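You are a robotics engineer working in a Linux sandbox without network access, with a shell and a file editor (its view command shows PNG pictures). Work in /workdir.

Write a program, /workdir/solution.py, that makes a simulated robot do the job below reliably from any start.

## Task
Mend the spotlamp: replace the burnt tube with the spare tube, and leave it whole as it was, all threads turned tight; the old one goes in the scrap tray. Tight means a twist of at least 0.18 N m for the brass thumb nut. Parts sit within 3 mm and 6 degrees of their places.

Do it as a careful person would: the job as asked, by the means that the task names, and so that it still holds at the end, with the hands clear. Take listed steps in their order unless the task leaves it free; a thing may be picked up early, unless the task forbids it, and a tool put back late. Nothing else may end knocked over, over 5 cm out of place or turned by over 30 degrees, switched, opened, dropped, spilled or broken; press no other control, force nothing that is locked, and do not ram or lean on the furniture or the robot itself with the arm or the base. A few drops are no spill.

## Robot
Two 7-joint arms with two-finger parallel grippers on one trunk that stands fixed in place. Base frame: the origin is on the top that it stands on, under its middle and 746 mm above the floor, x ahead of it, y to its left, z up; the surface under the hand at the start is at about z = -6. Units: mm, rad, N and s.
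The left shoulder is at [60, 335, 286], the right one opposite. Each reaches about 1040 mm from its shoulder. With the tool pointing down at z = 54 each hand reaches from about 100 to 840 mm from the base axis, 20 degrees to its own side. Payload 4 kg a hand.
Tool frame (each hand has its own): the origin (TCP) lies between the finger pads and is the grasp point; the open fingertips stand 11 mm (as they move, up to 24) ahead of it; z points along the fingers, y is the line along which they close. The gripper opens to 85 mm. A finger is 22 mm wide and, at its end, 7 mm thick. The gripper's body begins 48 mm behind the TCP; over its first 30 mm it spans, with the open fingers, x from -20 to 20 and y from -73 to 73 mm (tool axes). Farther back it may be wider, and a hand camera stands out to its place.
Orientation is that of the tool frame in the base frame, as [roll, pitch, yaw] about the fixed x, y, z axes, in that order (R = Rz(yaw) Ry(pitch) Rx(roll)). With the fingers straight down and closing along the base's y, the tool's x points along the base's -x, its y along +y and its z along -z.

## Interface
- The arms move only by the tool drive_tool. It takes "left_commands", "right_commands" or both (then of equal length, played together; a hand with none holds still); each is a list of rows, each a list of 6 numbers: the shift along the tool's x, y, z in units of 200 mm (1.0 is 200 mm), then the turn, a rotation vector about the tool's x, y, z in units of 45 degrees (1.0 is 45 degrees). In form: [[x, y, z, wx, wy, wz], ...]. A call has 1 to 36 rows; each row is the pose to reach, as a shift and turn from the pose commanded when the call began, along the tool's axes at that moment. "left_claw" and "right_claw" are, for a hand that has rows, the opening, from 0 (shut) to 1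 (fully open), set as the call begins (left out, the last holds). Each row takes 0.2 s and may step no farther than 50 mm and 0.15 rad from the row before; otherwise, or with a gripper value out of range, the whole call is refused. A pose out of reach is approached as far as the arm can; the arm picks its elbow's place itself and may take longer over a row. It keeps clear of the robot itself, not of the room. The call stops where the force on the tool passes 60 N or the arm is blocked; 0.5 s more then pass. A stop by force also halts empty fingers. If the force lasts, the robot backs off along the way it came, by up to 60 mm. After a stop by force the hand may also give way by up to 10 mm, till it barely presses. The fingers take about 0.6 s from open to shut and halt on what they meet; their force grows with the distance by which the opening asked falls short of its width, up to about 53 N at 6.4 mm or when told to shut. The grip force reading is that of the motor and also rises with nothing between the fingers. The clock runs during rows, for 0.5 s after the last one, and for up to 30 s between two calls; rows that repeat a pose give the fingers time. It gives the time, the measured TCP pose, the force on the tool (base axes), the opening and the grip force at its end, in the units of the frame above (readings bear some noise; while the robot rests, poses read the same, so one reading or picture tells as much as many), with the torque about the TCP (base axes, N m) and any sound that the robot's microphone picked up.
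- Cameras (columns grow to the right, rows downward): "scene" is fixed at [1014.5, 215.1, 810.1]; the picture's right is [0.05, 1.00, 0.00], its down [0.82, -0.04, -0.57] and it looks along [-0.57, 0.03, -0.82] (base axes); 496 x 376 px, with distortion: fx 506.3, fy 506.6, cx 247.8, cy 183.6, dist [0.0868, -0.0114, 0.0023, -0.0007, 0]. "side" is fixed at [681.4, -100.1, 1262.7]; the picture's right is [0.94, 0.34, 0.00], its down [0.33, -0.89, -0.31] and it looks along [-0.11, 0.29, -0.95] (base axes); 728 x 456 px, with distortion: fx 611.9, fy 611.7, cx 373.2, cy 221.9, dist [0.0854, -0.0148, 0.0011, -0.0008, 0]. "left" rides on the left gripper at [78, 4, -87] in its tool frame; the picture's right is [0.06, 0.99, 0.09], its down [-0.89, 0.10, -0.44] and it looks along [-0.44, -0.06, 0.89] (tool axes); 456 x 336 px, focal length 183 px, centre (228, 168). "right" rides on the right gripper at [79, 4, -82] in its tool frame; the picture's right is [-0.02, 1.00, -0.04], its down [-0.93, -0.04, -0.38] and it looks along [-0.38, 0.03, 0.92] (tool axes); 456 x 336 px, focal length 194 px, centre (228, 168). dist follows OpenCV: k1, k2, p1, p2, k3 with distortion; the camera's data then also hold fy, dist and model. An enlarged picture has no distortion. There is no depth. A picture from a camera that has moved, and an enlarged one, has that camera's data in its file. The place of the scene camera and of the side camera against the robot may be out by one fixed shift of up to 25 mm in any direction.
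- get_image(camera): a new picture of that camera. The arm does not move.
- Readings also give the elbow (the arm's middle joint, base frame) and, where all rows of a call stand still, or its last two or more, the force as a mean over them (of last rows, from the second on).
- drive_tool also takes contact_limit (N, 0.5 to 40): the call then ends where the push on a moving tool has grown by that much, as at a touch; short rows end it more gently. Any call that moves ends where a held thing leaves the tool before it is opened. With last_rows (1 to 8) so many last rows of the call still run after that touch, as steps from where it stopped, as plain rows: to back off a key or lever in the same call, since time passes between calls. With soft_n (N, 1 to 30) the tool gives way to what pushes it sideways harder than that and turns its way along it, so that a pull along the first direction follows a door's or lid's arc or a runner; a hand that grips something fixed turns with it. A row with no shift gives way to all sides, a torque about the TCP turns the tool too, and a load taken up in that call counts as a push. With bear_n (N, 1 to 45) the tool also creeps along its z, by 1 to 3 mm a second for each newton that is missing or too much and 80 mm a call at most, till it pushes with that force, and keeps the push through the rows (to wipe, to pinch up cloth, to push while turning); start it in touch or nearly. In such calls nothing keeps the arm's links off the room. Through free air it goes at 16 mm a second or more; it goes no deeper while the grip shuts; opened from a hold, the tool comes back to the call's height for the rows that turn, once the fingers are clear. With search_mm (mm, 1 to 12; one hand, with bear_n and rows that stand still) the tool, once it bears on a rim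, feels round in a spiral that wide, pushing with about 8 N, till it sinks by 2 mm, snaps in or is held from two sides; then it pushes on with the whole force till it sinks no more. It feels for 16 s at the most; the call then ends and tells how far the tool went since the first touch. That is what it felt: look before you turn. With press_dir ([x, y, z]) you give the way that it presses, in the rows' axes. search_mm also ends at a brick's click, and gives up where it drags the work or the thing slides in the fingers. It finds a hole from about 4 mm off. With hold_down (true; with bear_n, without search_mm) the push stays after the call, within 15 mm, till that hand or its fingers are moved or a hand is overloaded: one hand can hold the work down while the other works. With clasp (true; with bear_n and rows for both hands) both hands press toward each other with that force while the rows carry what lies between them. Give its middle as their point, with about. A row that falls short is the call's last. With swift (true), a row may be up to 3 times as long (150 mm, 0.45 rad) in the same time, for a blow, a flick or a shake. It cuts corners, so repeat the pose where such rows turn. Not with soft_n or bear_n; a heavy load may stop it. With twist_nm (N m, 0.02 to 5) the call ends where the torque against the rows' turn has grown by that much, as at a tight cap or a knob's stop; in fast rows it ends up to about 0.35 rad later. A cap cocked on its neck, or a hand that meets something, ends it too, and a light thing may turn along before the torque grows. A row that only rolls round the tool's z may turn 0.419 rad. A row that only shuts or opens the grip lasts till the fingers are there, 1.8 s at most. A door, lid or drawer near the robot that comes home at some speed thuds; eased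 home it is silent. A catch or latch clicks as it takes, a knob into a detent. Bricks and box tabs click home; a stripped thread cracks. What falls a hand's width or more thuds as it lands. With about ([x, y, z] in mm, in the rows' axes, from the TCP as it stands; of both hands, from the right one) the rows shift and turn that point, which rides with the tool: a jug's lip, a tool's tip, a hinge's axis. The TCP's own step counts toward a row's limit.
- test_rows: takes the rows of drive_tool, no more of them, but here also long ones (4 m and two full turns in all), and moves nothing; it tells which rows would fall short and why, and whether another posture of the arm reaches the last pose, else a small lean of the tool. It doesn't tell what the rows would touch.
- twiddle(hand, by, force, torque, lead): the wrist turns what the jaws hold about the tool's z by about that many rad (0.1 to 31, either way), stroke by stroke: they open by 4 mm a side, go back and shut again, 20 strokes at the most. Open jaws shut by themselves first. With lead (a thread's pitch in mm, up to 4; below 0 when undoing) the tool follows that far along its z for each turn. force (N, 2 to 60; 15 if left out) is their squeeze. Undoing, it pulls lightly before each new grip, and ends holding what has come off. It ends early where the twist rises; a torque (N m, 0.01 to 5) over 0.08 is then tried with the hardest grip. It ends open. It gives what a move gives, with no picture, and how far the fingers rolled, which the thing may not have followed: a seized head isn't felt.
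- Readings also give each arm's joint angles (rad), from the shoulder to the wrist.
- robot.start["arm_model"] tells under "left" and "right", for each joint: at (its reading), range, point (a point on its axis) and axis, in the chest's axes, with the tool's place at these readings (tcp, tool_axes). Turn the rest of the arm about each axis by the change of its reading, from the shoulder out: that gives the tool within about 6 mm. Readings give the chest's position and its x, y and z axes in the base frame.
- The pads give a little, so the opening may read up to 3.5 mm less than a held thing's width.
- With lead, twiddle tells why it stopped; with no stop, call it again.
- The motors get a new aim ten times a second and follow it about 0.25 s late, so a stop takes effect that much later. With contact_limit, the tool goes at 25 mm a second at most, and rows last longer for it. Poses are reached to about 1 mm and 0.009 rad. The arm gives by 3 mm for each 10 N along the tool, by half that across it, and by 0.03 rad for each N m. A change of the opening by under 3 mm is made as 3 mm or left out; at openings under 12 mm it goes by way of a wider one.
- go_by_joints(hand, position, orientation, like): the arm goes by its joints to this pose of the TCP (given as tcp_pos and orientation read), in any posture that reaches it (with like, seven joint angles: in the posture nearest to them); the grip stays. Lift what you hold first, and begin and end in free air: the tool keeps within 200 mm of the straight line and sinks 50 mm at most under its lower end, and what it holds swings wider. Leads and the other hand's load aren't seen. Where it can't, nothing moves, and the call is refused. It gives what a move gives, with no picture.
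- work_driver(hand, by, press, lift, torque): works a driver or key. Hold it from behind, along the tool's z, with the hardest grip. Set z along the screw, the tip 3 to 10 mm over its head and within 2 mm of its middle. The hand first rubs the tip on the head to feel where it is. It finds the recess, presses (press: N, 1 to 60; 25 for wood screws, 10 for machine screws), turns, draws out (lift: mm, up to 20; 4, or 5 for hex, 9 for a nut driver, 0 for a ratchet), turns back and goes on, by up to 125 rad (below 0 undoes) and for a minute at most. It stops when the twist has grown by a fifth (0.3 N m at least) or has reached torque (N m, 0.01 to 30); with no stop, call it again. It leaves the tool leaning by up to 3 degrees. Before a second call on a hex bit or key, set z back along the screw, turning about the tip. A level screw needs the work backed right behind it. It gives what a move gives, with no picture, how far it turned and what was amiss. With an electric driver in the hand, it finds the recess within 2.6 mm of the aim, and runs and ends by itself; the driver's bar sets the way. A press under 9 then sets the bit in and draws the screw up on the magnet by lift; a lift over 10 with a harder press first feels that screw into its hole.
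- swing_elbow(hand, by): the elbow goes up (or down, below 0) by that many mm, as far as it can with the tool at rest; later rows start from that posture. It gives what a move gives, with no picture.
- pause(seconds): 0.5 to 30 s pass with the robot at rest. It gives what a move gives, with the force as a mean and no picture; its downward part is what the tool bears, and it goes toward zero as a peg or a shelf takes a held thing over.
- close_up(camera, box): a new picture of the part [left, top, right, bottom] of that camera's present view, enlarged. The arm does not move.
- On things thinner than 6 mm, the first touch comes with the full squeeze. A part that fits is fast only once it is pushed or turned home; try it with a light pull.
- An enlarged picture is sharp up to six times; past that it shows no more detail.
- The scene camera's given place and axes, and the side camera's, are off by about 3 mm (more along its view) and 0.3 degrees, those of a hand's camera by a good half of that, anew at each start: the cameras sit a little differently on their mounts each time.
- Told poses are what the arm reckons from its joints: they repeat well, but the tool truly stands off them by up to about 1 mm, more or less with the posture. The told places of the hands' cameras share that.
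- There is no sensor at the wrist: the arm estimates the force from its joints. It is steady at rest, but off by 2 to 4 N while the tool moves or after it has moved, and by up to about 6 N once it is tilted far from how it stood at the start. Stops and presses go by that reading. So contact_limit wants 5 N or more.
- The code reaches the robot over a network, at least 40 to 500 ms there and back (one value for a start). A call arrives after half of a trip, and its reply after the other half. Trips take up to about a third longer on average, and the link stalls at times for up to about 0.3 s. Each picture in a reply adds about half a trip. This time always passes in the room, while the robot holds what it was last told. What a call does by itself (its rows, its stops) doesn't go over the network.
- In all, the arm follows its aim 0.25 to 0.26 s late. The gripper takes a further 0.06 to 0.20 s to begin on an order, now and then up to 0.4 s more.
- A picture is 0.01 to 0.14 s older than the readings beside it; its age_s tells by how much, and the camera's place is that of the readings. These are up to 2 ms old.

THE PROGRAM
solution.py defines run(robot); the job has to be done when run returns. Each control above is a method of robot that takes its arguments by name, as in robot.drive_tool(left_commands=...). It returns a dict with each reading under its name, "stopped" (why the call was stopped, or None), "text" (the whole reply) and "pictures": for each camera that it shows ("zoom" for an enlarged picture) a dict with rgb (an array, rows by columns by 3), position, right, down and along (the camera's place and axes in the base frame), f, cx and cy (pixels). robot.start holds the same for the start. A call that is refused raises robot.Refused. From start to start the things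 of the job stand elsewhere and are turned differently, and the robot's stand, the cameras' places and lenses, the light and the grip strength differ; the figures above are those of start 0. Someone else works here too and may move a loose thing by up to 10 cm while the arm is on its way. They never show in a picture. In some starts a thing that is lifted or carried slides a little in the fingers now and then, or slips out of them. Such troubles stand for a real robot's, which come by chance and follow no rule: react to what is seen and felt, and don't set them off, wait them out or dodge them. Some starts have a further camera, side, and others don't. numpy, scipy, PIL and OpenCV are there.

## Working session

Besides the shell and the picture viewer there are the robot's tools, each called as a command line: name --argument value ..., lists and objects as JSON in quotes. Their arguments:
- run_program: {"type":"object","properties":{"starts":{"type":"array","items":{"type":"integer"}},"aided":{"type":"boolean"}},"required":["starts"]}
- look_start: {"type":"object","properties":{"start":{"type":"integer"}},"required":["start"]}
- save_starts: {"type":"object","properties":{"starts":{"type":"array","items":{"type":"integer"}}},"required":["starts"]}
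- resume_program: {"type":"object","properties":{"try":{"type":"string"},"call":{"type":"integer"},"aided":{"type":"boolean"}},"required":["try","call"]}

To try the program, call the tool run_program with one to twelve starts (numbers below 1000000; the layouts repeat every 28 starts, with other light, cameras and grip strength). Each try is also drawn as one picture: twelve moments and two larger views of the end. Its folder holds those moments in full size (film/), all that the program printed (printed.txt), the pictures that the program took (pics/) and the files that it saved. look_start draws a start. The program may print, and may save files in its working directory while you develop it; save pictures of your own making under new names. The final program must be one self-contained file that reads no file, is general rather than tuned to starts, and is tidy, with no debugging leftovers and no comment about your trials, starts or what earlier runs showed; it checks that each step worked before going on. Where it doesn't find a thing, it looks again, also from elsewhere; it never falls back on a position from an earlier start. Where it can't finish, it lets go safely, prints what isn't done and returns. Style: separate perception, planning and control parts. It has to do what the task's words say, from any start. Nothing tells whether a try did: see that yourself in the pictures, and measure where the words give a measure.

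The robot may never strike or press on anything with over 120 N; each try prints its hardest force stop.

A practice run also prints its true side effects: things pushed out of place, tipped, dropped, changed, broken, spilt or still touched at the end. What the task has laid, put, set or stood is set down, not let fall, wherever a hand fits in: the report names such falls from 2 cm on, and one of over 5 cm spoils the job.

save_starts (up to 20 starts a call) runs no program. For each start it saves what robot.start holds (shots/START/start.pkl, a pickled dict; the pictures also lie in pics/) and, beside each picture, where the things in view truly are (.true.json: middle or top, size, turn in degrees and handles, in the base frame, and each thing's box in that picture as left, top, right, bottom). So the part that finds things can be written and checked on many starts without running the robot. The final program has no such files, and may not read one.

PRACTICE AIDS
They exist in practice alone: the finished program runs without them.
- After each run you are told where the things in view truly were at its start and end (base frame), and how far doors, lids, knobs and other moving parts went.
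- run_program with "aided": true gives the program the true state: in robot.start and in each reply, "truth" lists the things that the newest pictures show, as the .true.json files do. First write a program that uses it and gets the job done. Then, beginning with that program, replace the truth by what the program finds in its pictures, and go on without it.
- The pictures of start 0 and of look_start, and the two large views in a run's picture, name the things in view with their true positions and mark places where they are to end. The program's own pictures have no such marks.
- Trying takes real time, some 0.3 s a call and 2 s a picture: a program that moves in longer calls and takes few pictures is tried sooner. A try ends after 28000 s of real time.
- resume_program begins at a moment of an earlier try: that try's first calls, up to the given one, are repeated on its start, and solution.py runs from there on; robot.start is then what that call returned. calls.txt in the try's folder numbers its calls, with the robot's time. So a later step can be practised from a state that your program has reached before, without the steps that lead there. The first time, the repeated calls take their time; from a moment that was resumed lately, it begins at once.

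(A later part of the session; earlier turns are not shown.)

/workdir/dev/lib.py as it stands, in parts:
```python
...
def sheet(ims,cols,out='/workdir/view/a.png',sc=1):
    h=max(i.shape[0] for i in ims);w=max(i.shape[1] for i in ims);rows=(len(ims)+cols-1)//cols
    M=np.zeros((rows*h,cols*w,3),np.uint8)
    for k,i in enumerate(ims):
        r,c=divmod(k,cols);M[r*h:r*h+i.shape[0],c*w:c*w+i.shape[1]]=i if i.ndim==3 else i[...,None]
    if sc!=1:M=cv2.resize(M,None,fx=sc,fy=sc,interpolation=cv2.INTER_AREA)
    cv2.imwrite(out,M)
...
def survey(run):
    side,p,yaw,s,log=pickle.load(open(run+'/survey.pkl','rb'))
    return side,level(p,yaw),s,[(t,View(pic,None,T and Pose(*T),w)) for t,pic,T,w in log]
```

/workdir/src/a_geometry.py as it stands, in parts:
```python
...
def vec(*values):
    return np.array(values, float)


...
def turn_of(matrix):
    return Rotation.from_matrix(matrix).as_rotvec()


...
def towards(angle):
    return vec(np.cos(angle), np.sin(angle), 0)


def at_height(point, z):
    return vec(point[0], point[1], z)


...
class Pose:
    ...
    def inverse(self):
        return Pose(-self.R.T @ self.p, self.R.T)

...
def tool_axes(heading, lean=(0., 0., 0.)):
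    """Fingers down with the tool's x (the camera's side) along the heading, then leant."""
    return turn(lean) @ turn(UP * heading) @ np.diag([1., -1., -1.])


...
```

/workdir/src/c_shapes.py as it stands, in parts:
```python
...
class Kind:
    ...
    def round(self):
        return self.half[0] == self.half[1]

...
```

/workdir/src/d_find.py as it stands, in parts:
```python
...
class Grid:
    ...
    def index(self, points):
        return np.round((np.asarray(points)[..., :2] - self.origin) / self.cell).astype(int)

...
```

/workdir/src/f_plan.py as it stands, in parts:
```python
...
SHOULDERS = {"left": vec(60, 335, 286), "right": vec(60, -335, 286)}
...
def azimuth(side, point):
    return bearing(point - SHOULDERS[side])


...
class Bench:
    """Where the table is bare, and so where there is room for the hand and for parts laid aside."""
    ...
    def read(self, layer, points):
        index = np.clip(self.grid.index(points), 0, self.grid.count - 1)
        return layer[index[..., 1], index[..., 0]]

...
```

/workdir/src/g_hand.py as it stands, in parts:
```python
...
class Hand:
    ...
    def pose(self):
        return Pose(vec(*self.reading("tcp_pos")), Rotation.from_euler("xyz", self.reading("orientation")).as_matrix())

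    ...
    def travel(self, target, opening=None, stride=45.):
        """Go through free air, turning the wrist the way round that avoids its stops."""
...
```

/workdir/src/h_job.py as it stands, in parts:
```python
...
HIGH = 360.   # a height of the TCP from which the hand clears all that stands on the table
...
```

```bash
cd /workdir && cat src/h_job.py dev/build.py dev/wrap.py dev/lib.py dev/t3.py
```

```text
# ======================================================================================
# Control: the job
# ======================================================================================

HIGH = 360.   # a height of the TCP from which the hand clears all that stands on the table
TIGHTENING = 0.3
MOUNT_PLAY = (2, 2, 6, 0.004, 0.004, 0.004)


@dataclass(eq=False)
class Part:
    name: str
    kind: Kind
    pose: Pose = None    # where it was last seen or left
    aside: Pose = None   # its place while the lamp is open


class Job:
    def __init__(self, robot):
        self.robot = robot
        self.hand = self.lamp = self.bench = self.held = self.seat_y = None
        self.scale = 1.
        self.nuts = [Part("first thumb nut", NUT), Part("second thumb nut", NUT)]
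        self.plates = [Part("safety grille", GRILLE), Part("filter screen", SCREEN), Part("tube retainer", RETAINER)]
        self.burnt, self.spare, self.tray = Part("burnt tube", BURNT), Part("spare tube", SPARE), Part("scrap tray", TRAY)

    @property
    def table(self):
        return self.lamp.p[2]

    def in_lamp(self, x=0., y=0., z=0.):
        return Pose(self.lamp(vec(x, y, z) * self.scale), self.lamp.R)

    # ---- moving about

    def fly(self, target, opening=None, height=None, stride=45.):
        """Go to a pose by way of a height at which hand and load pass over the lamp."""
        hand = self.hand
        height = height or self.table + 100 * self.scale + 40
        stops = [Pose(at_height(pose.p, height), pose.R) for pose in (hand.pose, target)
                 if pose.p[2] < height - 8 and apart(hand.pose.p, target.p) > 15]
        for pose in [lean_into_reach(hand.side, stop, stop.p, FULL_REACH - 6) for stop in stops] + [target]:
            stopped = hand.travel(pose, opening, stride)
            if stopped:
                return stopped
        return None

    def views_of(self, kind, pose, heading=None, distance=175.):
        """Go over a part and take enlarged pictures of it."""
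        hand, side = self.hand, self.hand.side
        if heading is None:
            heading = (pose if not kind.round else level(pose.p, azimuth(side, pose.p))).facing(pose.p - SHOULDERS[side]).yaw
        self.fly(hand.viewpoint(pose((0, 0, kind.top * self.scale)), distance, heading), 85)
        spans = [(-1, 1)] if kind.round else [(-1, -0.2), (0.2, 1)]
        return [hand.look(pose(kind.corners(*span) * self.scale), 10) for span in spans]

    # ---- getting to know the place

    def survey(self):
        views = [View(picture) for picture in self.robot.start["pictures"].values()]
        guess = [pose for pose in guess_lamps(views) if pose.p[0] > 200][0]
        hands = {side: Hand(self.robot, side) for side in SHOULDERS}
        self.hand = hand = hands.pop(choose_side(guess))
        idle, = hands.values()
        idle.travel(Pose(at_height(idle.pose.p, HIGH + 20), idle.pose.R))
        rest = SHOULDERS[idle.side] * (1, 1.5, 1) + (230, 0, 130)
        idle.travel(Pose(rest, tool_axes(azimuth(idle.side, rest) + 2 * np.sign(idle.wrist))))
        hand.travel(Pose(at_height(hand.pose.p, HIGH), hand.pose.R))
        way, out = np.sign(hand.wrist), azimuth(hand.side, guess.p)
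        hand.travel(hand.viewpoint(guess((0, 0, 70)), 350, out + 2.2 * way))
        wide = [hand.look()]
        hand.light = wide[0].light
        close = [hand.look(guess((0, 0, 70)), 150)]
        fit = max((fit_shape(SHUT_LAMP, pose, scale, close, stretch=0.05) for scale in np.arange(0.94, 1.13, 0.03)
                   for pose in search_shape(SHUT_LAMP, scale, close[0], guess.p[2], 70, guess.p, 50,
                                            guess.yaw + np.arange(-0.2, 0.21, 0.025), 1)), key=lambda f: f.support)
        top, radial = fit.pose((0, 0, 70 * fit.scale)), towards(out)
        for angle, lean in ((2.3, 0.3 * way * radial), (0.78, 0.3 * np.cross(radial, UP)),
                            (-0.78, -0.3 * way * radial), (-2.3, 0 * radial)):
            hand.travel(hand.viewpoint(top, 175, out + way * angle, lean))
            close += [hand.look(fit.pose((GRILLE.corners(*span) + GRILLE.seat * UP) * fit.scale))
                      for span in ((-1, -0.3), (0.3, 1))]
        hand.travel(hand.viewpoint(top, 350, out - 2.2 * way))
        wide.append(hand.look())
        close.append(hand.look(top, 120))
        for reach in (7, 3):
            fit = fit_shape(SHUT_LAMP, fit.pose, fit.scale, close, (15, 15, 15, 1e-4, 1e-4, 0.2), reach,
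                            stretch=0.05, mount_play=MOUNT_PLAY)
        self.lamp, self.scale, hand.mount = fit.pose.facing(radial), fit.scale, close[0].mount
        trace("lamp", fit.pose.p, np.degrees(self.lamp.yaw), fit.scale, fit.support, hand.mount)  # DEV
        near = at_height(0.55 * self.lamp.p, self.table)
        for angle in (-0.8, 0.8):
            hand.travel(hand.viewpoint(near, 440, azimuth(hand.side, near) + way * angle))
            wide.append(hand.look())
        hand.travel(hand.viewpoint(top, 350, self.lamp.yaw))
        for view in wide:
            view.remount(hand.mount)
        self.bench = Bench(wide, self.lamp, self.scale)
        for part in (self.spare, self.tray):
            guesses = [pose for view in wide[:2] for pose in guess_places(part.kind, self.scale, view, self.table, self.lamp.p, 420)]
            part.pose = guesses[0] if guesses else None
            trace(part.name, [g.p for g in guesses])  # DEV
        placed = []
        for part in self.plates[::-1] + self.nuts:
            part.pose = part.aside = self.bench.free_place(part.kind, hand.side, self.lamp, placed)
            placed.append(part)
            trace(part.name, "aside", part.aside.p, np.degrees(part.aside.yaw))  # DEV

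    # ---- taking and putting

    def inspect(self, part, guess):
        play = (15, 15, 2, 1e-4, 1e-4, 1e-4) if part.kind.round else (15, 15, 8, 1e-4, 0.05, 0.2) if part.kind in (SPARE, BURNT) else LOOSE
        views = self.views_of(part.kind, guess)
        pose = recognise(part.kind, guess, self.scale, views, play, 8)
        return pose and recognise(part.kind, pose, self.scale, views, play, 2)

    def holds(self, kind):
        return abs(self.hand.opening - kind.width * self.scale) < 2.4

    def reach_for(self, kind, tool, clearance=7.):
        """Bring the open fingers round a part."""
        hand, opening = self.hand, kind.width * self.scale + 2 * clearance
        self.fly(tool.shifted(32 * UP), opening)
        hand.trim(tool.shifted(32 * UP), [(0, 0, 20)], 0.7, 4)
        drop = hand.pose.p[2] - tool.p[2]
        hand.slide(-UP, [(drop, 4)])
        hand.trim(tool, [(0, 0, 20)], 0.5, 6)

    def take(self, part, goal, rise):
        hand, kind = self.hand, part.kind
        grip = self.bench.choose_grip(kind, hand.side, part.pose, goal)
        self.reach_for(kind, part.pose * grip, 3 if kind is BURNT else 7)
        hand.set_fingers(kind.width * self.scale - 4 if kind in (SPARE, BURNT) else 0)
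        if not self.holds(kind):
            raise Trouble("missed " + part.name)
        self.held = hand.pose.inverse() * part.pose
        hand.slide(UP, [(rise, 5)], 15)

    def set_down(self, part, place):
        hand, kind = self.hand, part.kind
        tool = self.bench.choose_put(kind, hand.side, self.held, place, True)[0]
        self.fly(tool.shifted(35 * UP), stride=30)
        hand.slide(-UP, [(hand.pose.p[2] - tool.p[2] - 6, 5), (12, 1)])
        trace("set down", hand.pose.p[2] - tool.p[2])  # DEV
        self.let_go(part)

    def let_go(self, part, clearance=6.):
        part.pose, self.held = self.hand.pose * self.held, None
        self.hand.set_fingers(part.kind.width * self.scale + 2 * clearance)
        self.hand.travel(self.hand.pose.shifted(30 * UP), stride=10)

    def check_hold(self, kind):
        hand = self.hand
        guess = hand.pose * self.held
        facing = guess.facing(hand.pose.R[:, 0])
        spans = [(-1, 1)] if kind.round else [(-1, 0.2), (0.5, 1)]
        views = [hand.look(facing(kind.corners(*span) * self.scale), 10) for span in spans]
        play = (4, 4, 1, 0.01, 0.01, 1e-4) if kind.round else (6, 1, 4, 1e-4 if kind in (SPARE, BURNT) else 0.02, 0.08, 0.02)
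        pose = recognise(kind, guess, self.scale, views, play, 4, self.held.inverse()((0, 0, 18)))
        held = hand.pose.inverse() * pose
        trace("held", held.p, "moved", held.p - self.held.p, np.degrees(turn_of(held.R @ self.held.R.T)))  # DEV
        self.held = held

    # ---- the steps

    def undo_nut(self, nut, end):
        hand = self.hand
        nut.pose = self.inspect(nut, self.in_lamp(end * STUD_X, 0, NUT_SEAT + 0.7))
        tool = level(nut.pose.p, heading_and_lean(hand.pose.R)[0]) * grip_on(NUT, self.scale, 0.)
        self.reach_for(NUT, tool)
        for _ in range(6):
            hand.twiddle(-19, force=40)
            if self.holds(NUT):
                break
            hand.trim(Pose(at_height(tool.p, hand.pose.p[2]), tool_axes(heading_and_lean(hand.pose.R)[0])), [(0, 0, 20), (0, 0, -40)], 0.6, 5)
        self.held = grip_on(NUT, self.scale, 0.).inverse()
        hand.slide(UP, [(12, 3)], 15)
        self.check_hold(NUT)
        self.set_down(nut, nut.aside)

    def lift_off(self, plate):
        plate.pose = self.inspect(plate, self.in_lamp(z=plate.kind.seat))
        trace("seat", self.lamp.inverse()(plate.pose.p) / self.scale)  # DEV
        self.take(plate, plate.aside, (STUD_TOP - plate.kind.seat) * self.scale + 8)
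        self.set_down(plate, plate.aside)

    def measure_housing(self):
        views = self.views_of(RETAINER, self.in_lamp(z=BLOCK_TOP))
        fit = fit_shape(HOUSING, self.lamp, self.scale, views, (5, 5, 0.5, 1e-4, 1e-4, 0.05), 3)
        trace("housing", HOUSING, self.lamp, fit, 1, views)  # DEV
        self.lamp = fit.pose
        return views

    def scrap_burnt(self):
        self.tray.pose = self.inspect(self.tray, self.tray.pose)
        views = self.measure_housing()
        self.seat_y = burnt_seat(self.lamp, self.scale, views)
        self.burnt.pose = recognise(BURNT, self.in_lamp(0, self.seat_y, SEAT_Z), self.scale, views, (1, 1, 0.3, 1e-4, 1e-4, 0.01), 2)
        goal = level(at_height(self.tray.pose.p, self.table + (TRAY_FLOOR + TUBE_RADIUS) * self.scale), self.tray.pose.yaw)
        self.take(self.burnt, goal, 30)
        self.set_down(self.burnt, goal)

    def fit_spare(self):
        hand = self.hand
        self.measure_housing()
        self.spare.pose = self.inspect(self.spare, self.spare.pose)
        goal = self.in_lamp(0, self.seat_y, SEAT_Z)
        self.take(self.spare, goal, 25)
        self.lower_into(self.spare, goal, 18.5 * self.scale, 64)
        self.let_go(self.spare, 2.5)
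        views = self.measure_housing()
        recognise(SPARE, self.in_lamp(0, self.seat_y, SEAT_Z), self.scale, views, (3, 3, 3, 1e-4, 0.05, 0.05), 3)

    def lower_into(self, part, goal, above, span):
        hand, kind = self.hand, part.kind
        self.fly(self.bench.choose_put(kind, hand.side, self.held, goal)[0].shifted((above + 14) * UP), stride=30)
        self.check_hold(kind)
        tool = self.bench.choose_put(kind, hand.side, self.held, goal)[0]
        hand.travel(tool.shifted(above * UP), stride=5)
        hand.trim(tool.shifted(above * UP), self.held([(span, 0, 0), (-span, 0, 0)]), 0.4)
        trace("trimmed", (hand.pose * self.held)([(span, 0, 0), (-span, 0, 0)]) - (tool * self.held)([(span, 0, 0), (-span, 0, 0)]))  # DEV
        hand.slide(-UP, [(6, 1), (above - 10, 2.5), (8, 1)])
        trace("lowered", hand.pose.p - tool.p)  # DEV

    def put_back(self, plate):
        plate.pose = self.inspect(plate, plate.pose)
        goal = self.in_lamp(z=plate.kind.seat)
        self.take(plate, goal, 25)
        self.lower_into(plate, goal, (STUD_TOP - plate.kind.seat) * self.scale + 2.5, STUD_X)
        self.let_go(plate)
        plate.pose = self.inspect(plate, goal)
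        trace("seat", self.lamp.inverse()(plate.pose.p) / self.scale)  # DEV

    def start_nut(self, nut, end):
        hand = self.hand
        views = self.views_of(NUT, self.in_lamp(end * STUD_X, 0, 60), distance=140)
        fit = fit_shape(STUDS, self.lamp, self.scale, views, (2, 2, 0.1, 1e-4, 1e-4, 1e-4), 1.5)
        trace("stud", STUDS, self.lamp, fit, 1, views)  # DEV
        nut.pose = self.inspect(nut, level(at_height(nut.pose.p, self.table), 0))
        goal = self.in_lamp(end * STUD_X, 0, STUD_TOP - 5)
        self.take(nut, goal, 25)
        self.lower_into(nut, goal, 7, 0)

    def tighten_nut(self, nut, end):
        hand = self.hand
        for _ in range(6):
            if hand.twiddle(15, force=20, torque=TIGHTENING):
                break
            hand.look(self.in_lamp(end * STUD_X, 0, 80).p, 20)
        hand.look(self.in_lamp(end * STUD_X, 0, 80).p, 20)
        self.let_go(nut)
        nut.pose = self.inspect(nut, self.in_lamp(end * STUD_X, 0, NUT_SEAT))

    def steps(self):
        ends = list(zip(self.nuts, (1, -1)))
        return ([(self.survey,)] + [(self.undo_nut, *pair) for pair in ends]
                + [(self.lift_off, plate) for plate in self.plates] + [(self.scrap_burnt,), (self.fit_spare,)]
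                + [(self.put_back, plate) for plate in self.plates[::-1]]
                + [(step, *pair) for pair in ends for step in (self.start_nut, self.tighten_nut)])


def run(robot):
    job = Job(robot)
    for step, *arguments in job.steps():
        step(*arguments)
"""build.py final | dev [last_step] | resume RUN STEP [last_step] [extra.py]"""
import sys,glob,base64,re
src=''.join(open(f).read() for f in sorted(glob.glob('/workdir/src/*.py')))
a=sys.argv[1:];ex=open(a.pop()).read() if a[-1].endswith('.py') else ''
if a[0]=='final': src=''.join(l for l in src.splitlines(True) if '# DEV' not in l)
else:
    res=None;last=a[1:]
    if a[0]=='resume':
        f,=glob.glob(f'/workdir/runs/{a[1]}/state_{a[2]}_*.bin');n=int(f.split('_')[-1][:-4]);last=a[3:]
        res=(int(a[2]),n,base64.b64encode(open(f,'rb').read()).decode());print('resume runs/%s at call'%a[1],n)
    src+=open('/workdir/dev/wrap.py').read()+f'\n_RESUME={res!r}\n_LAST={int(last[0]) if last else None}\n'+ex
compile(src,'solution.py','exec');open('/workdir/solution.py','w').write(src)

# ---------------- DEV WRAPPER
import pickle, base64, zlib, io, traceback, time
np.set_printoptions(precision=2, suppress=True, linewidth=250)
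_LOG = open('log.txt', 'w'); _FITS = []; _N = [0]; _TRUTH = []
_KINDS = dict(RETAINER=RETAINER, SCREEN=SCREEN, GRILLE=GRILLE, SPARE=SPARE, BURNT=BURNT, NUT=NUT, TRAY=TRAY)
_TN = dict(RETAINER='tube retainer', SCREEN='filter screen', GRILLE='safety grille', SPARE='spare tube', BURNT='burnt tube', NUT='brass thumb nut', TRAY='scrap tray')
def _nm(o): return next((k for k, v in globals().items() if v is o and k.isupper()), '?')
def _f(x): return '%.3f' % x if isinstance(x, (float, np.floating)) else str(x).replace('\n', '')
def trace(*a):
    if len(a) == 6 and isinstance(a[3], Fit):
        tag, kind, guess, fit, share, views = a; n = _nm(kind)
        T = [t for t in _TRUTH if t['name'] == _TN.get(n, 'lamp housing')]
        t = min(T, key=lambda t: apart(np.array(t['centre']), fit.pose.p), default=None)
        _FITS.append((_N[0], tag, n, (guess.p, guess.R), (fit.pose.p, fit.pose.R), fit.scale, [(getattr(v, 'call', -1), v.mount, v.tool and (v.tool.p, v.tool.R), v.opening, v.light) for v in views]))
        a = ('#%d' % (len(_FITS) - 1), tag, n, fit.pose.p, 'yaw %.1f tilt %.1f' % (np.degrees(fit.pose.yaw), np.degrees(fit.pose.tilt)), 'd', guess.R.T @ (fit.pose.p - guess.p), 'sup %.2f col %.2f' % (fit.support, share), t and ('TRUE', t['centre'], t['yaw'], t['tilt'], t['foot_top_z'][0]))
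    print('  *', *map(_f, a), file=_LOG, flush=True)
_vi = View.__init__
def _vinit(self, *a, **k): _vi(self, *a, **k); self.call = _N[0]
View.__init__ = _vinit
class _Proxy:
    def __init__(s, r): s._r = r; s.start = r.start; s.Refused = r.Refused
    def __getattr__(s, name):
        def call(**k):
            r = getattr(s._r, name)(**k); _N[0] += 1
            if r.get('truth'): _TRUTH[:] = r['truth']
            r.pop('truth', None)
            for c, p in r.get('pictures', {}).items(): _PICS[_N[0]] = dict(p, rgb=cv2.imencode('.jpg', np.asarray(p['rgb'])[:, :, ::-1], [cv2.IMWRITE_JPEG_QUALITY, 97, cv2.IMWRITE_JPEG_SAMPLING_FACTOR, cv2.IMWRITE_JPEG_SAMPLING_FACTOR_444])[1])
            if 'left_tcp_pos' in r and name not in ('get_image', 'close_up'):
                h = k.get('hand') or ('left' if 'left_commands' in k else 'right' if 'right_commands' in k else _SIDE[0]); _SIDE[0] = h
                hd, le = heading_and_lean(Rotation.from_euler('xyz', r[h + '_orientation']).as_matrix())
                ex = [x[:150] for x in r['text'].split('\n') if not x.startswith(('left_', 'right_', 'chest', 'time_s', 'left joints', 'right joints', 'stopped'))]
                o = {a[:6]: (round(b, 2) if isinstance(b, float) else b) for a, b in k.items() if 'commands' not in a and a != 'hand'}
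                print(_N[0], name[:5], h[0], len(k.get(h + '_commands', [])), o or '', 't', r['time_s'], r[h + '_tcp_pos'], 'h%.1f' % np.degrees(hd), np.degrees(le[:2]).round(1), 'F', r[h + '_wrist_force'], 'Tz', r[h + '_wrist_torque'][2], 'w', r[h + '_grip_width'], 'g', r[h + '_grasp_force'], 'j', r[h + '_joint angles'][6], ('STOP ' + r['stopped'][:130].replace('the force on the tool changed by as much as was asked', 'touch').split('; the commanded')[0]) if r['stopped'] else '', ex or '', file=_LOG, flush=True)
            return r
        return call
_PICS = {}; _SIDE = ['left']
class _P(pickle.Pickler):
    def persistent_id(s, o):
        if isinstance(o, _Proxy): return 'robot'
        if isinstance(o, (Kind, Shape)): return _nm(o)
        if isinstance(o, type) and globals().get(o.__name__) is o and o.__module__ == Job.__module__: return o.__name__
def _dump(job):
    b = io.BytesIO(); _P(b).dump(job.__dict__); return zlib.compress(b.getvalue())
def _undump(data, robot):
    class U(pickle.Unpickler):
        def persistent_load(s, i): return robot if i == 'robot' else globals()[i]
    return U(io.BytesIO(zlib.decompress(data))).load()
_run, _steps = run, Job.steps
def _dev_steps(job):
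    first = 0
    if _RESUME:
        first, _N[0], data = _RESUME; job.__dict__.update(_undump(base64.b64decode(data), job.robot)); job.hand.reply = job.robot.start
    out = []
    for i, st in list(enumerate(_steps(job)))[first:_LAST]:
        k = next(j for j, x in enumerate(st) if callable(x))
        def f(*a, i=i, g=st[k]):
            if i: open('state_%d_%d.bin' % (i, _N[0]), 'wb').write(_dump(job))
            print('== step', i, g.__name__, [getattr(x, 'name', x) for x in a], 'call', _N[0], file=_LOG, flush=True)
            return g(*a)
        out.append((*st[:k], f, *st[k + 1:]))
    _JOB.append(job)
    return out
Job.steps = _dev_steps; _JOB = []
def run(robot):
    t0 = time.time()
    try:
        _run(_Proxy(robot))
        if 'extra' in globals(): extra(_JOB[0])
    except Exception: print(traceback.format_exc()[-700:]); print(traceback.format_exc(), file=_LOG, flush=True)
    finally: pickle.dump((_FITS, _PICS), open('fits.pkl', 'wb')); print('real %.0f s cpu %.0f' % (time.time() - t0, time.process_time()), file=_LOG, flush=True)
import glob,json,pickle,sys,time
def trace(*a): pass
for _f in sorted(glob.glob('/workdir/src/*.py')): exec(compile(open(_f).read(),_f,'exec'))
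np.set_printoptions(precision=2,suppress=True,linewidth=200)
def load(f):
    j=json.load(open(f.replace('.png','.json')));p={k:(np.array(v) if isinstance(v,list) else v) for k,v in j.items()};p['rgb']=cv2.imread(f)[:,:,::-1].copy();return p
def overlay(shape,pose,scale,view,k=2):
    im=cv2.resize(view.rgb[:,:,::-1],None,fx=k,fy=k,interpolation=cv2.INTER_CUBIC)
    m=match_edges(shape,pose,scale,view,.8)
    if m is None:return im
    pts,e,_=misses(m,pose,scale)
    for q,w,x in zip(view.project(pts),m.weights,e):
        cv2.circle(im,tuple(int(round(((a+.5)*k-.5)*16)) for a in q),16,(0,255,0) if w>.15 and abs(x)<.3 else (0,255,255) if w>.15 and abs(x)<.6 else (0,0,255),-1,cv2.LINE_AA,4)
    return im
def sheet(ims,cols,out='/workdir/view/a.png',sc=1):
    h=max(i.shape[0] for i in ims);w=max(i.shape[1] for i in ims);rows=(len(ims)+cols-1)//cols
    M=np.zeros((rows*h,cols*w,3),np.uint8)
    for k,i in enumerate(ims):
        r,c=divmod(k,cols);M[r*h:r*h+i.shape[0],c*w:c*w+i.shape[1]]=i if i.ndim==3 else i[...,None]
    if sc!=1:M=cv2.resize(M,None,fx=sc,fy=sc,interpolation=cv2.INTER_AREA)
    cv2.imwrite(out,M)
def edge_report(shape,items,width=1.2):
    """items: (pose,scale,views). per-edge 3D shift (and radius change) that the pictures ask for"""
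    D={}
    for pose,scale,views in items:
        for v in views:
            m=match_edges(shape,pose,scale,v,width)
            if m is None:continue
            p,e,s=misses(m,pose,scale)
            for n in set(m.numbers):
                k=m.numbers==n;D.setdefault(n,[]).append(np.c_[s[k]@pose.R,e[k],m.weights[k],m.local[k]])
    for n in sorted(D):
        A=np.concatenate(D[n])
        if n<len(shape.edges): c=shape.edges[n][:,0].mean(0);t=shape.edges[n][:,1].mean(0);rnd=norm(t)<.5;out=unit(A[:,5:]-c)
        else: c=shape.rods[n-len(shape.edges)][0].mean(0);t=shape.rods[n-len(shape.edges)][1];rnd=True;d=A[:,5:]-c;out=unit(d-np.outer(d@t,t))
        J=np.c_[A[:,:3],(A[:,:3]*out).sum(1)*rnd];x=np.zeros(4)
        for _ in range(8):
            r=A[:,3]+J@x;w=A[:,4]/(1+(r/.25)**2);x=-np.linalg.solve(J.T@(J*w[:,None])+.01*w.sum()*np.eye(4)*.3+1e-6*np.eye(4),J.T@(w*A[:,3]))
        print(' ',n,np.round(c,1),'o' if rnd else '-','d',np.round(x if rnd else x[:3],2),'mad %.2f w %.2f n %d'%(np.median(abs(r)),A[:,4].mean(),len(A)))
def survey(run):
    side,p,yaw,s,log=pickle.load(open(run+'/survey.pkl','rb'))
    return side,level(p,yaw),s,[(t,View(pic,None,T and Pose(*T),w)) for t,pic,T,w in log]
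exec(open('/workdir/dev/lib.py').read())
ims=[]
for r in sorted(glob.glob('runs/008_*')):
    side,lamp,s,V=survey(r);t0=time.time()
    W=[v for t,v in V if t=='over'];B=Bench(W,lamp,s);im=np.dstack([B.bare*120,B.low*120,B.bare*120]).astype(np.uint8);placed=[]
    for k in (RETAINER,SCREEN,GRILLE,NUT,NUT):
        p=B.free_place(k,side,lamp,placed);placed.append(Part('',k,p));cv2.polylines(im,[B.grid.index(p(k.corners()[[0,1,3,2]]*s))],True,(0,0,255))
    cv2.circle(im,tuple(B.grid.index(SHOULDERS[side])),5,(255,255,0));print(r,time.time()-t0)
    for k in (SPARE,TRAY):
        for v in W[:2]:
            G=guess_places(k,s,v,lamp.p[2],lamp.p,420);print([(g.p.round(),round(np.degrees(g.yaw))) for g in G],round(time.time()-t0,1))
        if G:
            g=B.choose_grip(SPARE,side,G[0],lamp) if k is SPARE else B.choose_grip(BURNT,side,lamp,G[0]);print(g.p,round(time.time()-t0,1))
    ims.append(im[::-1])
sheet(ims,4)
```

```bash
cd /workdir; cat dev/summ2.py; python3 dev/summ2.py $(seq 0 27)
```

```text
import pickle,json,glob,sys,numpy as np
def things(s):
    seen={}
    for f in glob.glob(f'/workdir/shots/{s}/pics/*.true.json'):
        for t in json.load(open(f))['things']:
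            seen[(t['name'],tuple(t.get('centre',t.get('top'))))]=t
    return list(seen.values())
if __name__=='__main__':
  for s in map(int,sys.argv[1:]):
    d=pickle.load(open(f'shots/{s}/start.pkl','rb'))
    T=things(s);g=lambda n:[t for t in T if t['name']==n]
    h=g('lamp housing')[0];b=g('burnt tube');sp=g('spare tube')[0];tr=g('scrap')[0]
    a=np.radians(h['yaw']);v=np.array([-np.sin(a),np.cos(a),0])
    I=lambda x:[int(i) for i in x]
    print(s,'S' if 'side' in d['pictures'] else '-','H',I(h['centre']),int(h['yaw']),I(h['size']),'b',[int((np.array(x['centre'])-h['centre'])@v) for x in b],'sp',I(sp['centre']),int(sp['yaw']),sp['tilt'],'tr',I(tr['top'][:2]),int(tr['yaw']),'nz',[int(n['centre'][2]-h['foot_top_z'][0]) for n in g('brass thumb nut')],'lf',I(g('spotlamp leaflet')[0]['centre'][:2]),[int(g(n)[0]['centre'][2]-h['foot_top_z'][0]) for n in ['tube retainer','filter screen','safety grille'] if g(n)],[t['name'] for t in T if t['name'] not in ('lamp housing','tube','spare tube','burnt tube','scrap','scrap tray','brass thumb nut','spotlamp leaflet','tube retainer','filter screen','safety grille','ointment mill leaflet')])
0 S H [456, 319, 35] 13 [196, 112, 81] b [0] sp [665, 380, 2] -56 0 tr [579, 201] 145 nz [79, 79] lf [348, 508] [54, 71, 80] []
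1 S H [473, 382, 35] 44 [196, 112, 81] b [0] sp [729, 273, 2] 29 0 tr [655, 559] -87 nz [77, 77] lf [362, 527] [54, 71, 79] []
2 S H [490, 303, 32] 114 [197, 112, 81] b [0] sp [748, 321, -1] 16 0 tr [628, 483] 60 nz [79, 78] lf [345, 535] [54, 71, 80] []
3 S H [542, 249, 39] 39 [195, 111, 81] b [0] sp [807, 370, 19] 72 6 tr [678, 439] 53 nz [77, 77] lf [414, 532] [54, 71, 79] ['tube rest']
4 S H [594, 207, 36] 20 [195, 111, 81] b [0] sp [548, 390, 3] 28 0 tr [715, 446] 48 nz [77, 77] lf [390, 488] [54, 71, 79] []
5 S H [540, 129, 34] 62 [203, 116, 84] b [0] sp [807, 181, 13] -156 11 tr [782, 331] 160 nz [80, 82] lf [530, 435] [56, 74, 82] []
6 S H [608, -8, 38] 50 [199, 114, 83] b [0] sp [709, 248, 4] 49 0 tr [878, 231] 36 nz [78, 80] lf [551, 323] [55, 72, 80] []
7 S H [529, 46, 35] 54 [207, 118, 86] b [0] sp [736, 106, 0] 129 0 tr [650, 276] -54 nz [83, 82] lf [503, 404] [57, 74, 83] []
8 S H [574, -79, 39] 69 [208, 119, 86] b [0] sp [737, -44, 4] 127 0 tr [826, 57] 19 nz [82, 82] lf [614, 235] [57, 75, 84] []
9 S H [447, -182, 35] -38 [197, 113, 82] b [0] sp [677, -263, 2] 53 0 tr [770, -123] -100 nz [78, 78] lf [628, 134] [55, 72, 80] []
10 S H [629, -26, 40] -52 [196, 112, 81] b [0] sp [681, -190, 7] 162 0 tr [833, 11] 16 nz [78, 78] lf [586, 215] [54, 71, 79] []
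11 S H [532, 179, 40] 91 [209, 119, 87] b [0] sp [801, 283, 19] -155 11 tr [707, 387] 95 nz [82, 82] lf [458, 519] [58, 75, 84] []
12 S H [604, -208, 40] 4 [209, 119, 87] b [0] sp [761, -358, 5] 4 0 tr [801, -142] 31 nz [83, 84] lf [563, 46] [57, 75, 84] []
13 S H [556, 428, 41] 48 [210, 120, 87] b [0] sp [788, 355, 5] -140 0 tr [673, 555] 45 nz [85, 85] lf [363, 546] [58, 76, 85] []
14 S H [553, 226, 43] 78 [209, 119, 86] b [0] sp [780, 368, 21] 49 6 tr [667, 471] -134 nz [83, 84] lf [369, 485] [57, 75, 84] []
15 S H [631, 74, 33] 45 [201, 115, 83] b [0] sp [828, 240, -1] 10 0 tr [622, 253] -49 nz [79, 81] lf [472, 398] [55, 72, 81] []
16 S H [435, 294, 34] 19 [198, 113, 82] b [0] sp [758, 428, 1] -133 0 tr [528, 515] 47 nz [78, 79] lf [286, 552] [55, 71, 80] ['tube rest']
17 S H [550, -249, 36] -5 [209, 120, 87] b [0] sp [773, -313, 14] 12 6 tr [806, -129] 81 nz [85, 83] lf [656, 96] [58, 76, 85] ['tube rest']
18 S H [416, 345, 32] 2 [194, 111, 81] b [0] sp [650, 564, -1] 123 0 tr [537, 480] 57 nz [77, 77] lf [276, 562] [53, 70, 78] []
19 S H [655, 34, 40] 31 [207, 118, 86] b [0] sp [822, 240, 5] -132 169 tr [681, 319] -86 nz [83, 83] lf [487, 422] [57, 75, 84] []
20 S H [515, -217, 33] -16 [205, 117, 85] b [0] sp [743, -398, 3] -154 7 tr [770, -218] 124 nz [81, 81] lf [530, 0] [56, 74, 83] ['tube rest']
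21 S H [399, 368, 40] 61 [203, 116, 84] b [0] sp [643, 470, 19] -118 11 tr [527, 601] -98 nz [80, 80] lf [241, 595] [56, 74, 82] ['tube rest']
22 S H [661, 153, 34] 31 [195, 112, 81] b [0] sp [812, 272, 1] -141 0 tr [748, 419] -174 nz [79, 77] lf [435, 431] [54, 71, 79] []
23 S H [513, 246, 40] 67 [196, 112, 81] b [0] sp [612, 344, 7] -53 0 tr [660, 502] 68 nz [78, 79] lf [405, 570] [54, 71, 80] []
24 S H [516, 190, 32] 57 [198, 113, 82] b [0] sp [810, 218, -1] 47 0 tr [663, 360] -11 nz [79, 80] lf [494, 536] [55, 72, 80] []
25 S H [506, 390, 42] 56 [207, 118, 86] b [0] sp [746, 394, 7] -117 0 tr [634, 592] 43 nz [83, 83] lf [280, 556] [57, 75, 84] ['tube rest']
26 S H [603, 260, 39] 59 [207, 118, 86] b [0] sp [907, 248, 4] 37 11 tr [792, 399] 137 nz [82, 84] lf [441, 452] [57, 75, 84] []
27 S H [504, 178, 35] 2 [198, 113, 82] b [0] sp [833, 177, 1] -74 0 tr [758, 305] -61 nz [78, 79] lf [508, 431] [54, 71, 80] []
```

```bash
cd /workdir && cat > /tmp/v.py <<'E'
exec(open('/workdir/dev/lib.py').read())
ims=[]
for r in sorted(glob.glob('runs/008_*')):
    side,lamp,s,V=survey(r)
    W=[v for t,v in V if t=='over'];print(r,side,len(W))
    ims+=[v.rgb[:,:,::-1] for v in W[:4]]
sheet(ims,4)
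E
python3 /tmp/v.py
```

```text
runs/008_start1 left 4
runs/008_start19 left 4
runs/008_start20 right 4
runs/008_start9 right 4
```

View /workdir/view/a.png

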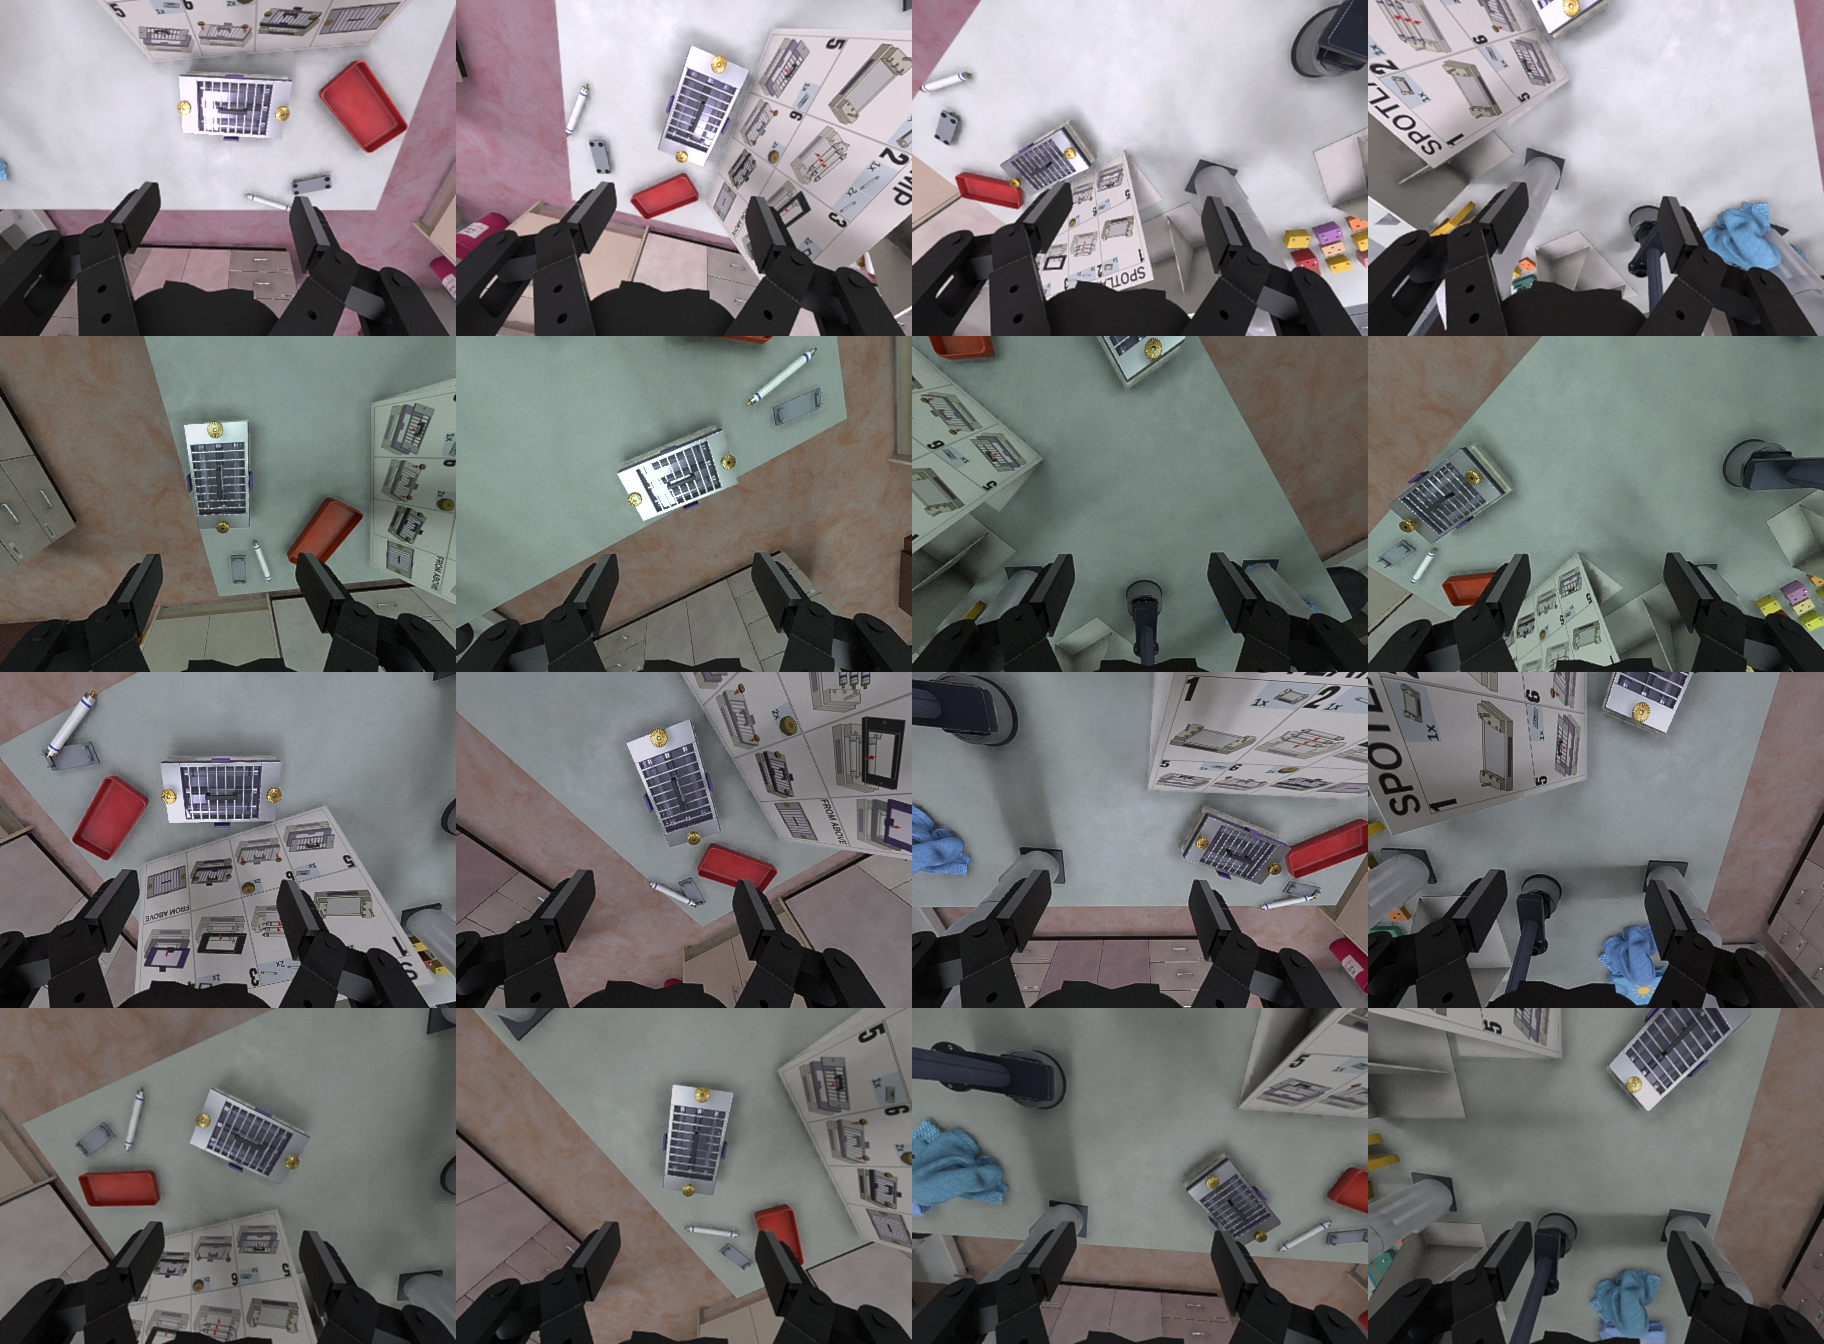

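```bash
cd /workdir && cat > /tmp/v.py <<'E'
exec(open('/workdir/dev/lib.py').read())
ims=[]
for r in sorted(glob.glob('runs/008_*')):
    side,lamp,s,V=survey(r)
    if r.endswith('20'):
        for t,v in V[:3]: print(t,v.size,v.focal,v.centre,v.told_axes[:,2],v.told_eye)
    W=[v for t,v in V if t=='over'];B=Bench(W,lamp,s);im=np.dstack([B.bare*120,B.low*120,B.bare*120]).astype(np.uint8)
    for R in (280,640): cv2.circle(im,tuple(B.grid.index(SHOULDERS[side])),R//4,(255,255,0))
    cv2.circle(im,tuple(B.grid.index(vec(0,0))),10,(0,255,255))
    ims.append(im[::-1])
sheet(ims,4)
E
python3 /tmp/v.py; grep -n close_up runs/008_start20/calls.txt | head -3
```

```text
over [456. 336.] [201.6 201.6] [227.5 167.5] [ 0.12  0.44 -0.89] [ 481.2 -300.   416.1]
far [456. 336.] [392.9 392.9] [243.1 259.1] [ 0.12  0.44 -0.89] [ 481.1 -300.1  416.1]
near [456. 336.] [408.6 408.6] [ 82.6 292.1] [ 0.23  0.16 -0.96] [ 479.8 -204.7  239.4]
6:6 9.4 s close_up
8:8 12.1 s close_up
9:9 12.3 s close_up
```

View /workdir/view/a.png

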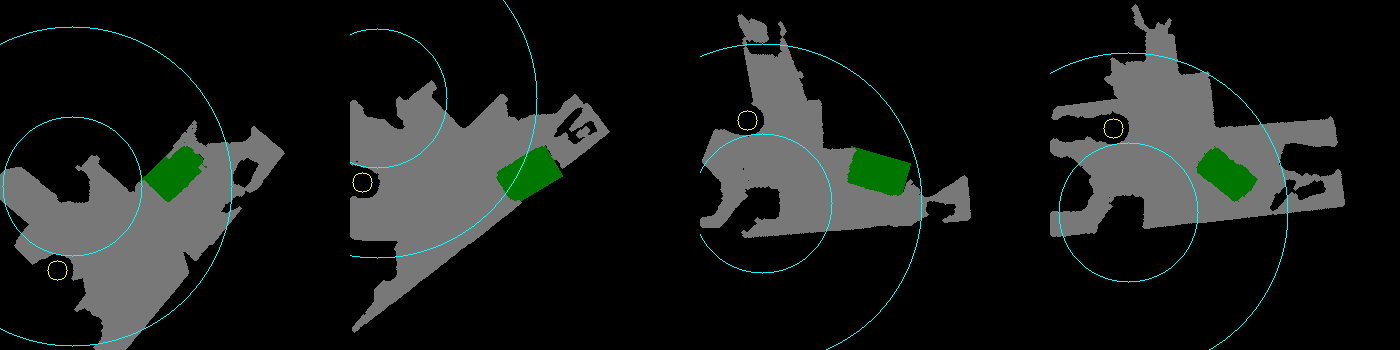

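```bash
cd /workdir && cat > /tmp/ex.py <<'E'
def extra(job):
    robot=job.robot._r
    hands={s:Hand(robot,s) for s in SHOULDERS};hand=hands['right'];idle=hands['left']
    idle.travel(Pose(at_height(idle.pose.p, HIGH + 20), idle.pose.R))
    rest = SHOULDERS[idle.side] * (1, 1.5, 1) + (230, 0, 130)
    idle.travel(Pose(rest, tool_axes(azimuth(idle.side, rest) + 2 * np.sign(idle.wrist))))
    hand.travel(Pose(at_height(hand.pose.p, HIGH), hand.pose.R))
    hand.travel(Pose(vec(420,-300,HIGH),tool_axes(0)));hand.travel(Pose(vec(420,-300,160),tool_axes(0)))
    seen=set()
    for az in (0,30,60,80):
      for r in (190,220,250,300,380):
        out=[]
        for ph in (-130,-70,0,70,130):
            p=at_height(SHOULDERS['right']+r*towards(np.radians(az)),150);R=tool_axes(np.radians(az+ph))
            steps=[hand.pose.inverse()*q for q in (Pose((p+hand.pose.p)/2,tool_axes(np.radians(az+ph)/2)),Pose(p,R),Pose(at_height(p,20),R))]
            t=robot.test_rows(right_commands=[[float(x) for x in (*s.p/200,*turn_of(s.R)/(np.pi/4))] for s in steps])['text']
            out.append(t)
        print(az,r,p[:2].round(),file=_LOG)
        for t in out: print('   ',t.replace('\n','|')[:230],file=_LOG,flush=True)
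E
python3 dev/build.py dev 0 /tmp/ex.py
```

```text
(no output)
```

run_program --starts '[20]' --aided true

```text
start 20: the program ran to its end; ended at 26 s after 106 calls; force stops 0; side effects: none; picture: runs/009_start20/film.png
truly, at the start (base frame, mm): lamp housing middle [515.0, -217.0, 33.0], turned -16.0 degrees; tube middle [506.0, -249.0, 32.0], turned -16.0 degrees; spare tube middle [743.0, -398.0, 3.0], turned -154.0 degrees; tube middle [524.0, -185.0, 32.0], turned -16.0 degrees; tube retainer middle [515.0, -217.0, 47.0], turned -16.0 degrees; filter screen middle [515.0, -217.0, 65.0], turned -16.0 degrees; safety grille middle [515.0, -217.0, 74.0], turned -16.0 degrees; brass thumb nut middle [428.0, -192.0, 72.0], turned -16.0 degrees; brass thumb nut middle [603.0, -242.0, 72.0], turned -16.0 degrees; burnt tube middle [515.0, -217.0, 32.0], turned -16.0 degrees; scrap top [770.0, -218.0, -5.0], turned 124.0 degrees; spotlamp leaflet middle [530.0, 0.0, 132.0], turned 3.0 degrees; ointment mill leaflet middle [481.0, 272.0, 132.0], turned -175.0 degrees; tube rest middle [778.0, -354.0, 1.0], turned -8.0 degrees
truly, at the end (base frame, mm): lamp housing middle [515.0, -217.0, 33.0], turned -16.0 degrees; tube middle [506.0, -249.0, 32.0], turned -16.0 degrees; spare tube middle [743.0, -398.0, 3.0], turned -154.0 degrees; tube middle [524.0, -185.0, 32.0], turned -16.0 degrees; tube retainer middle [515.0, -217.0, 47.0], turned -16.0 degrees; filter screen middle [515.0, -217.0, 65.0], turned -16.0 degrees; safety grille middle [515.0, -217.0, 74.0], turned -16.0 degrees; brass thumb nut middle [428.0, -192.0, 72.0], turned -16.0 degrees; brass thumb nut middle [603.0, -242.0, 72.0], turned -16.0 degrees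; burnt tube middle [515.0, -217.0, 32.0], turned -16.0 degrees; scrap top [770.0, -218.0, -5.0], turned 124.0 degrees; spotlamp leaflet middle [530.0, 0.0, 132.0], turned 3.0 degrees; gear guard middle [213.0, 467.0, 50.0], turned -175.0 degrees; scrap tray middle [770.0, -218.0, 5.0], turned 124.0 degrees; tube rest middle [778.0, -354.0, 1.0], turned -8.0 degrees; gear guard middle [154.0, 435.0, 50.0], turned 18.0 degrees
```

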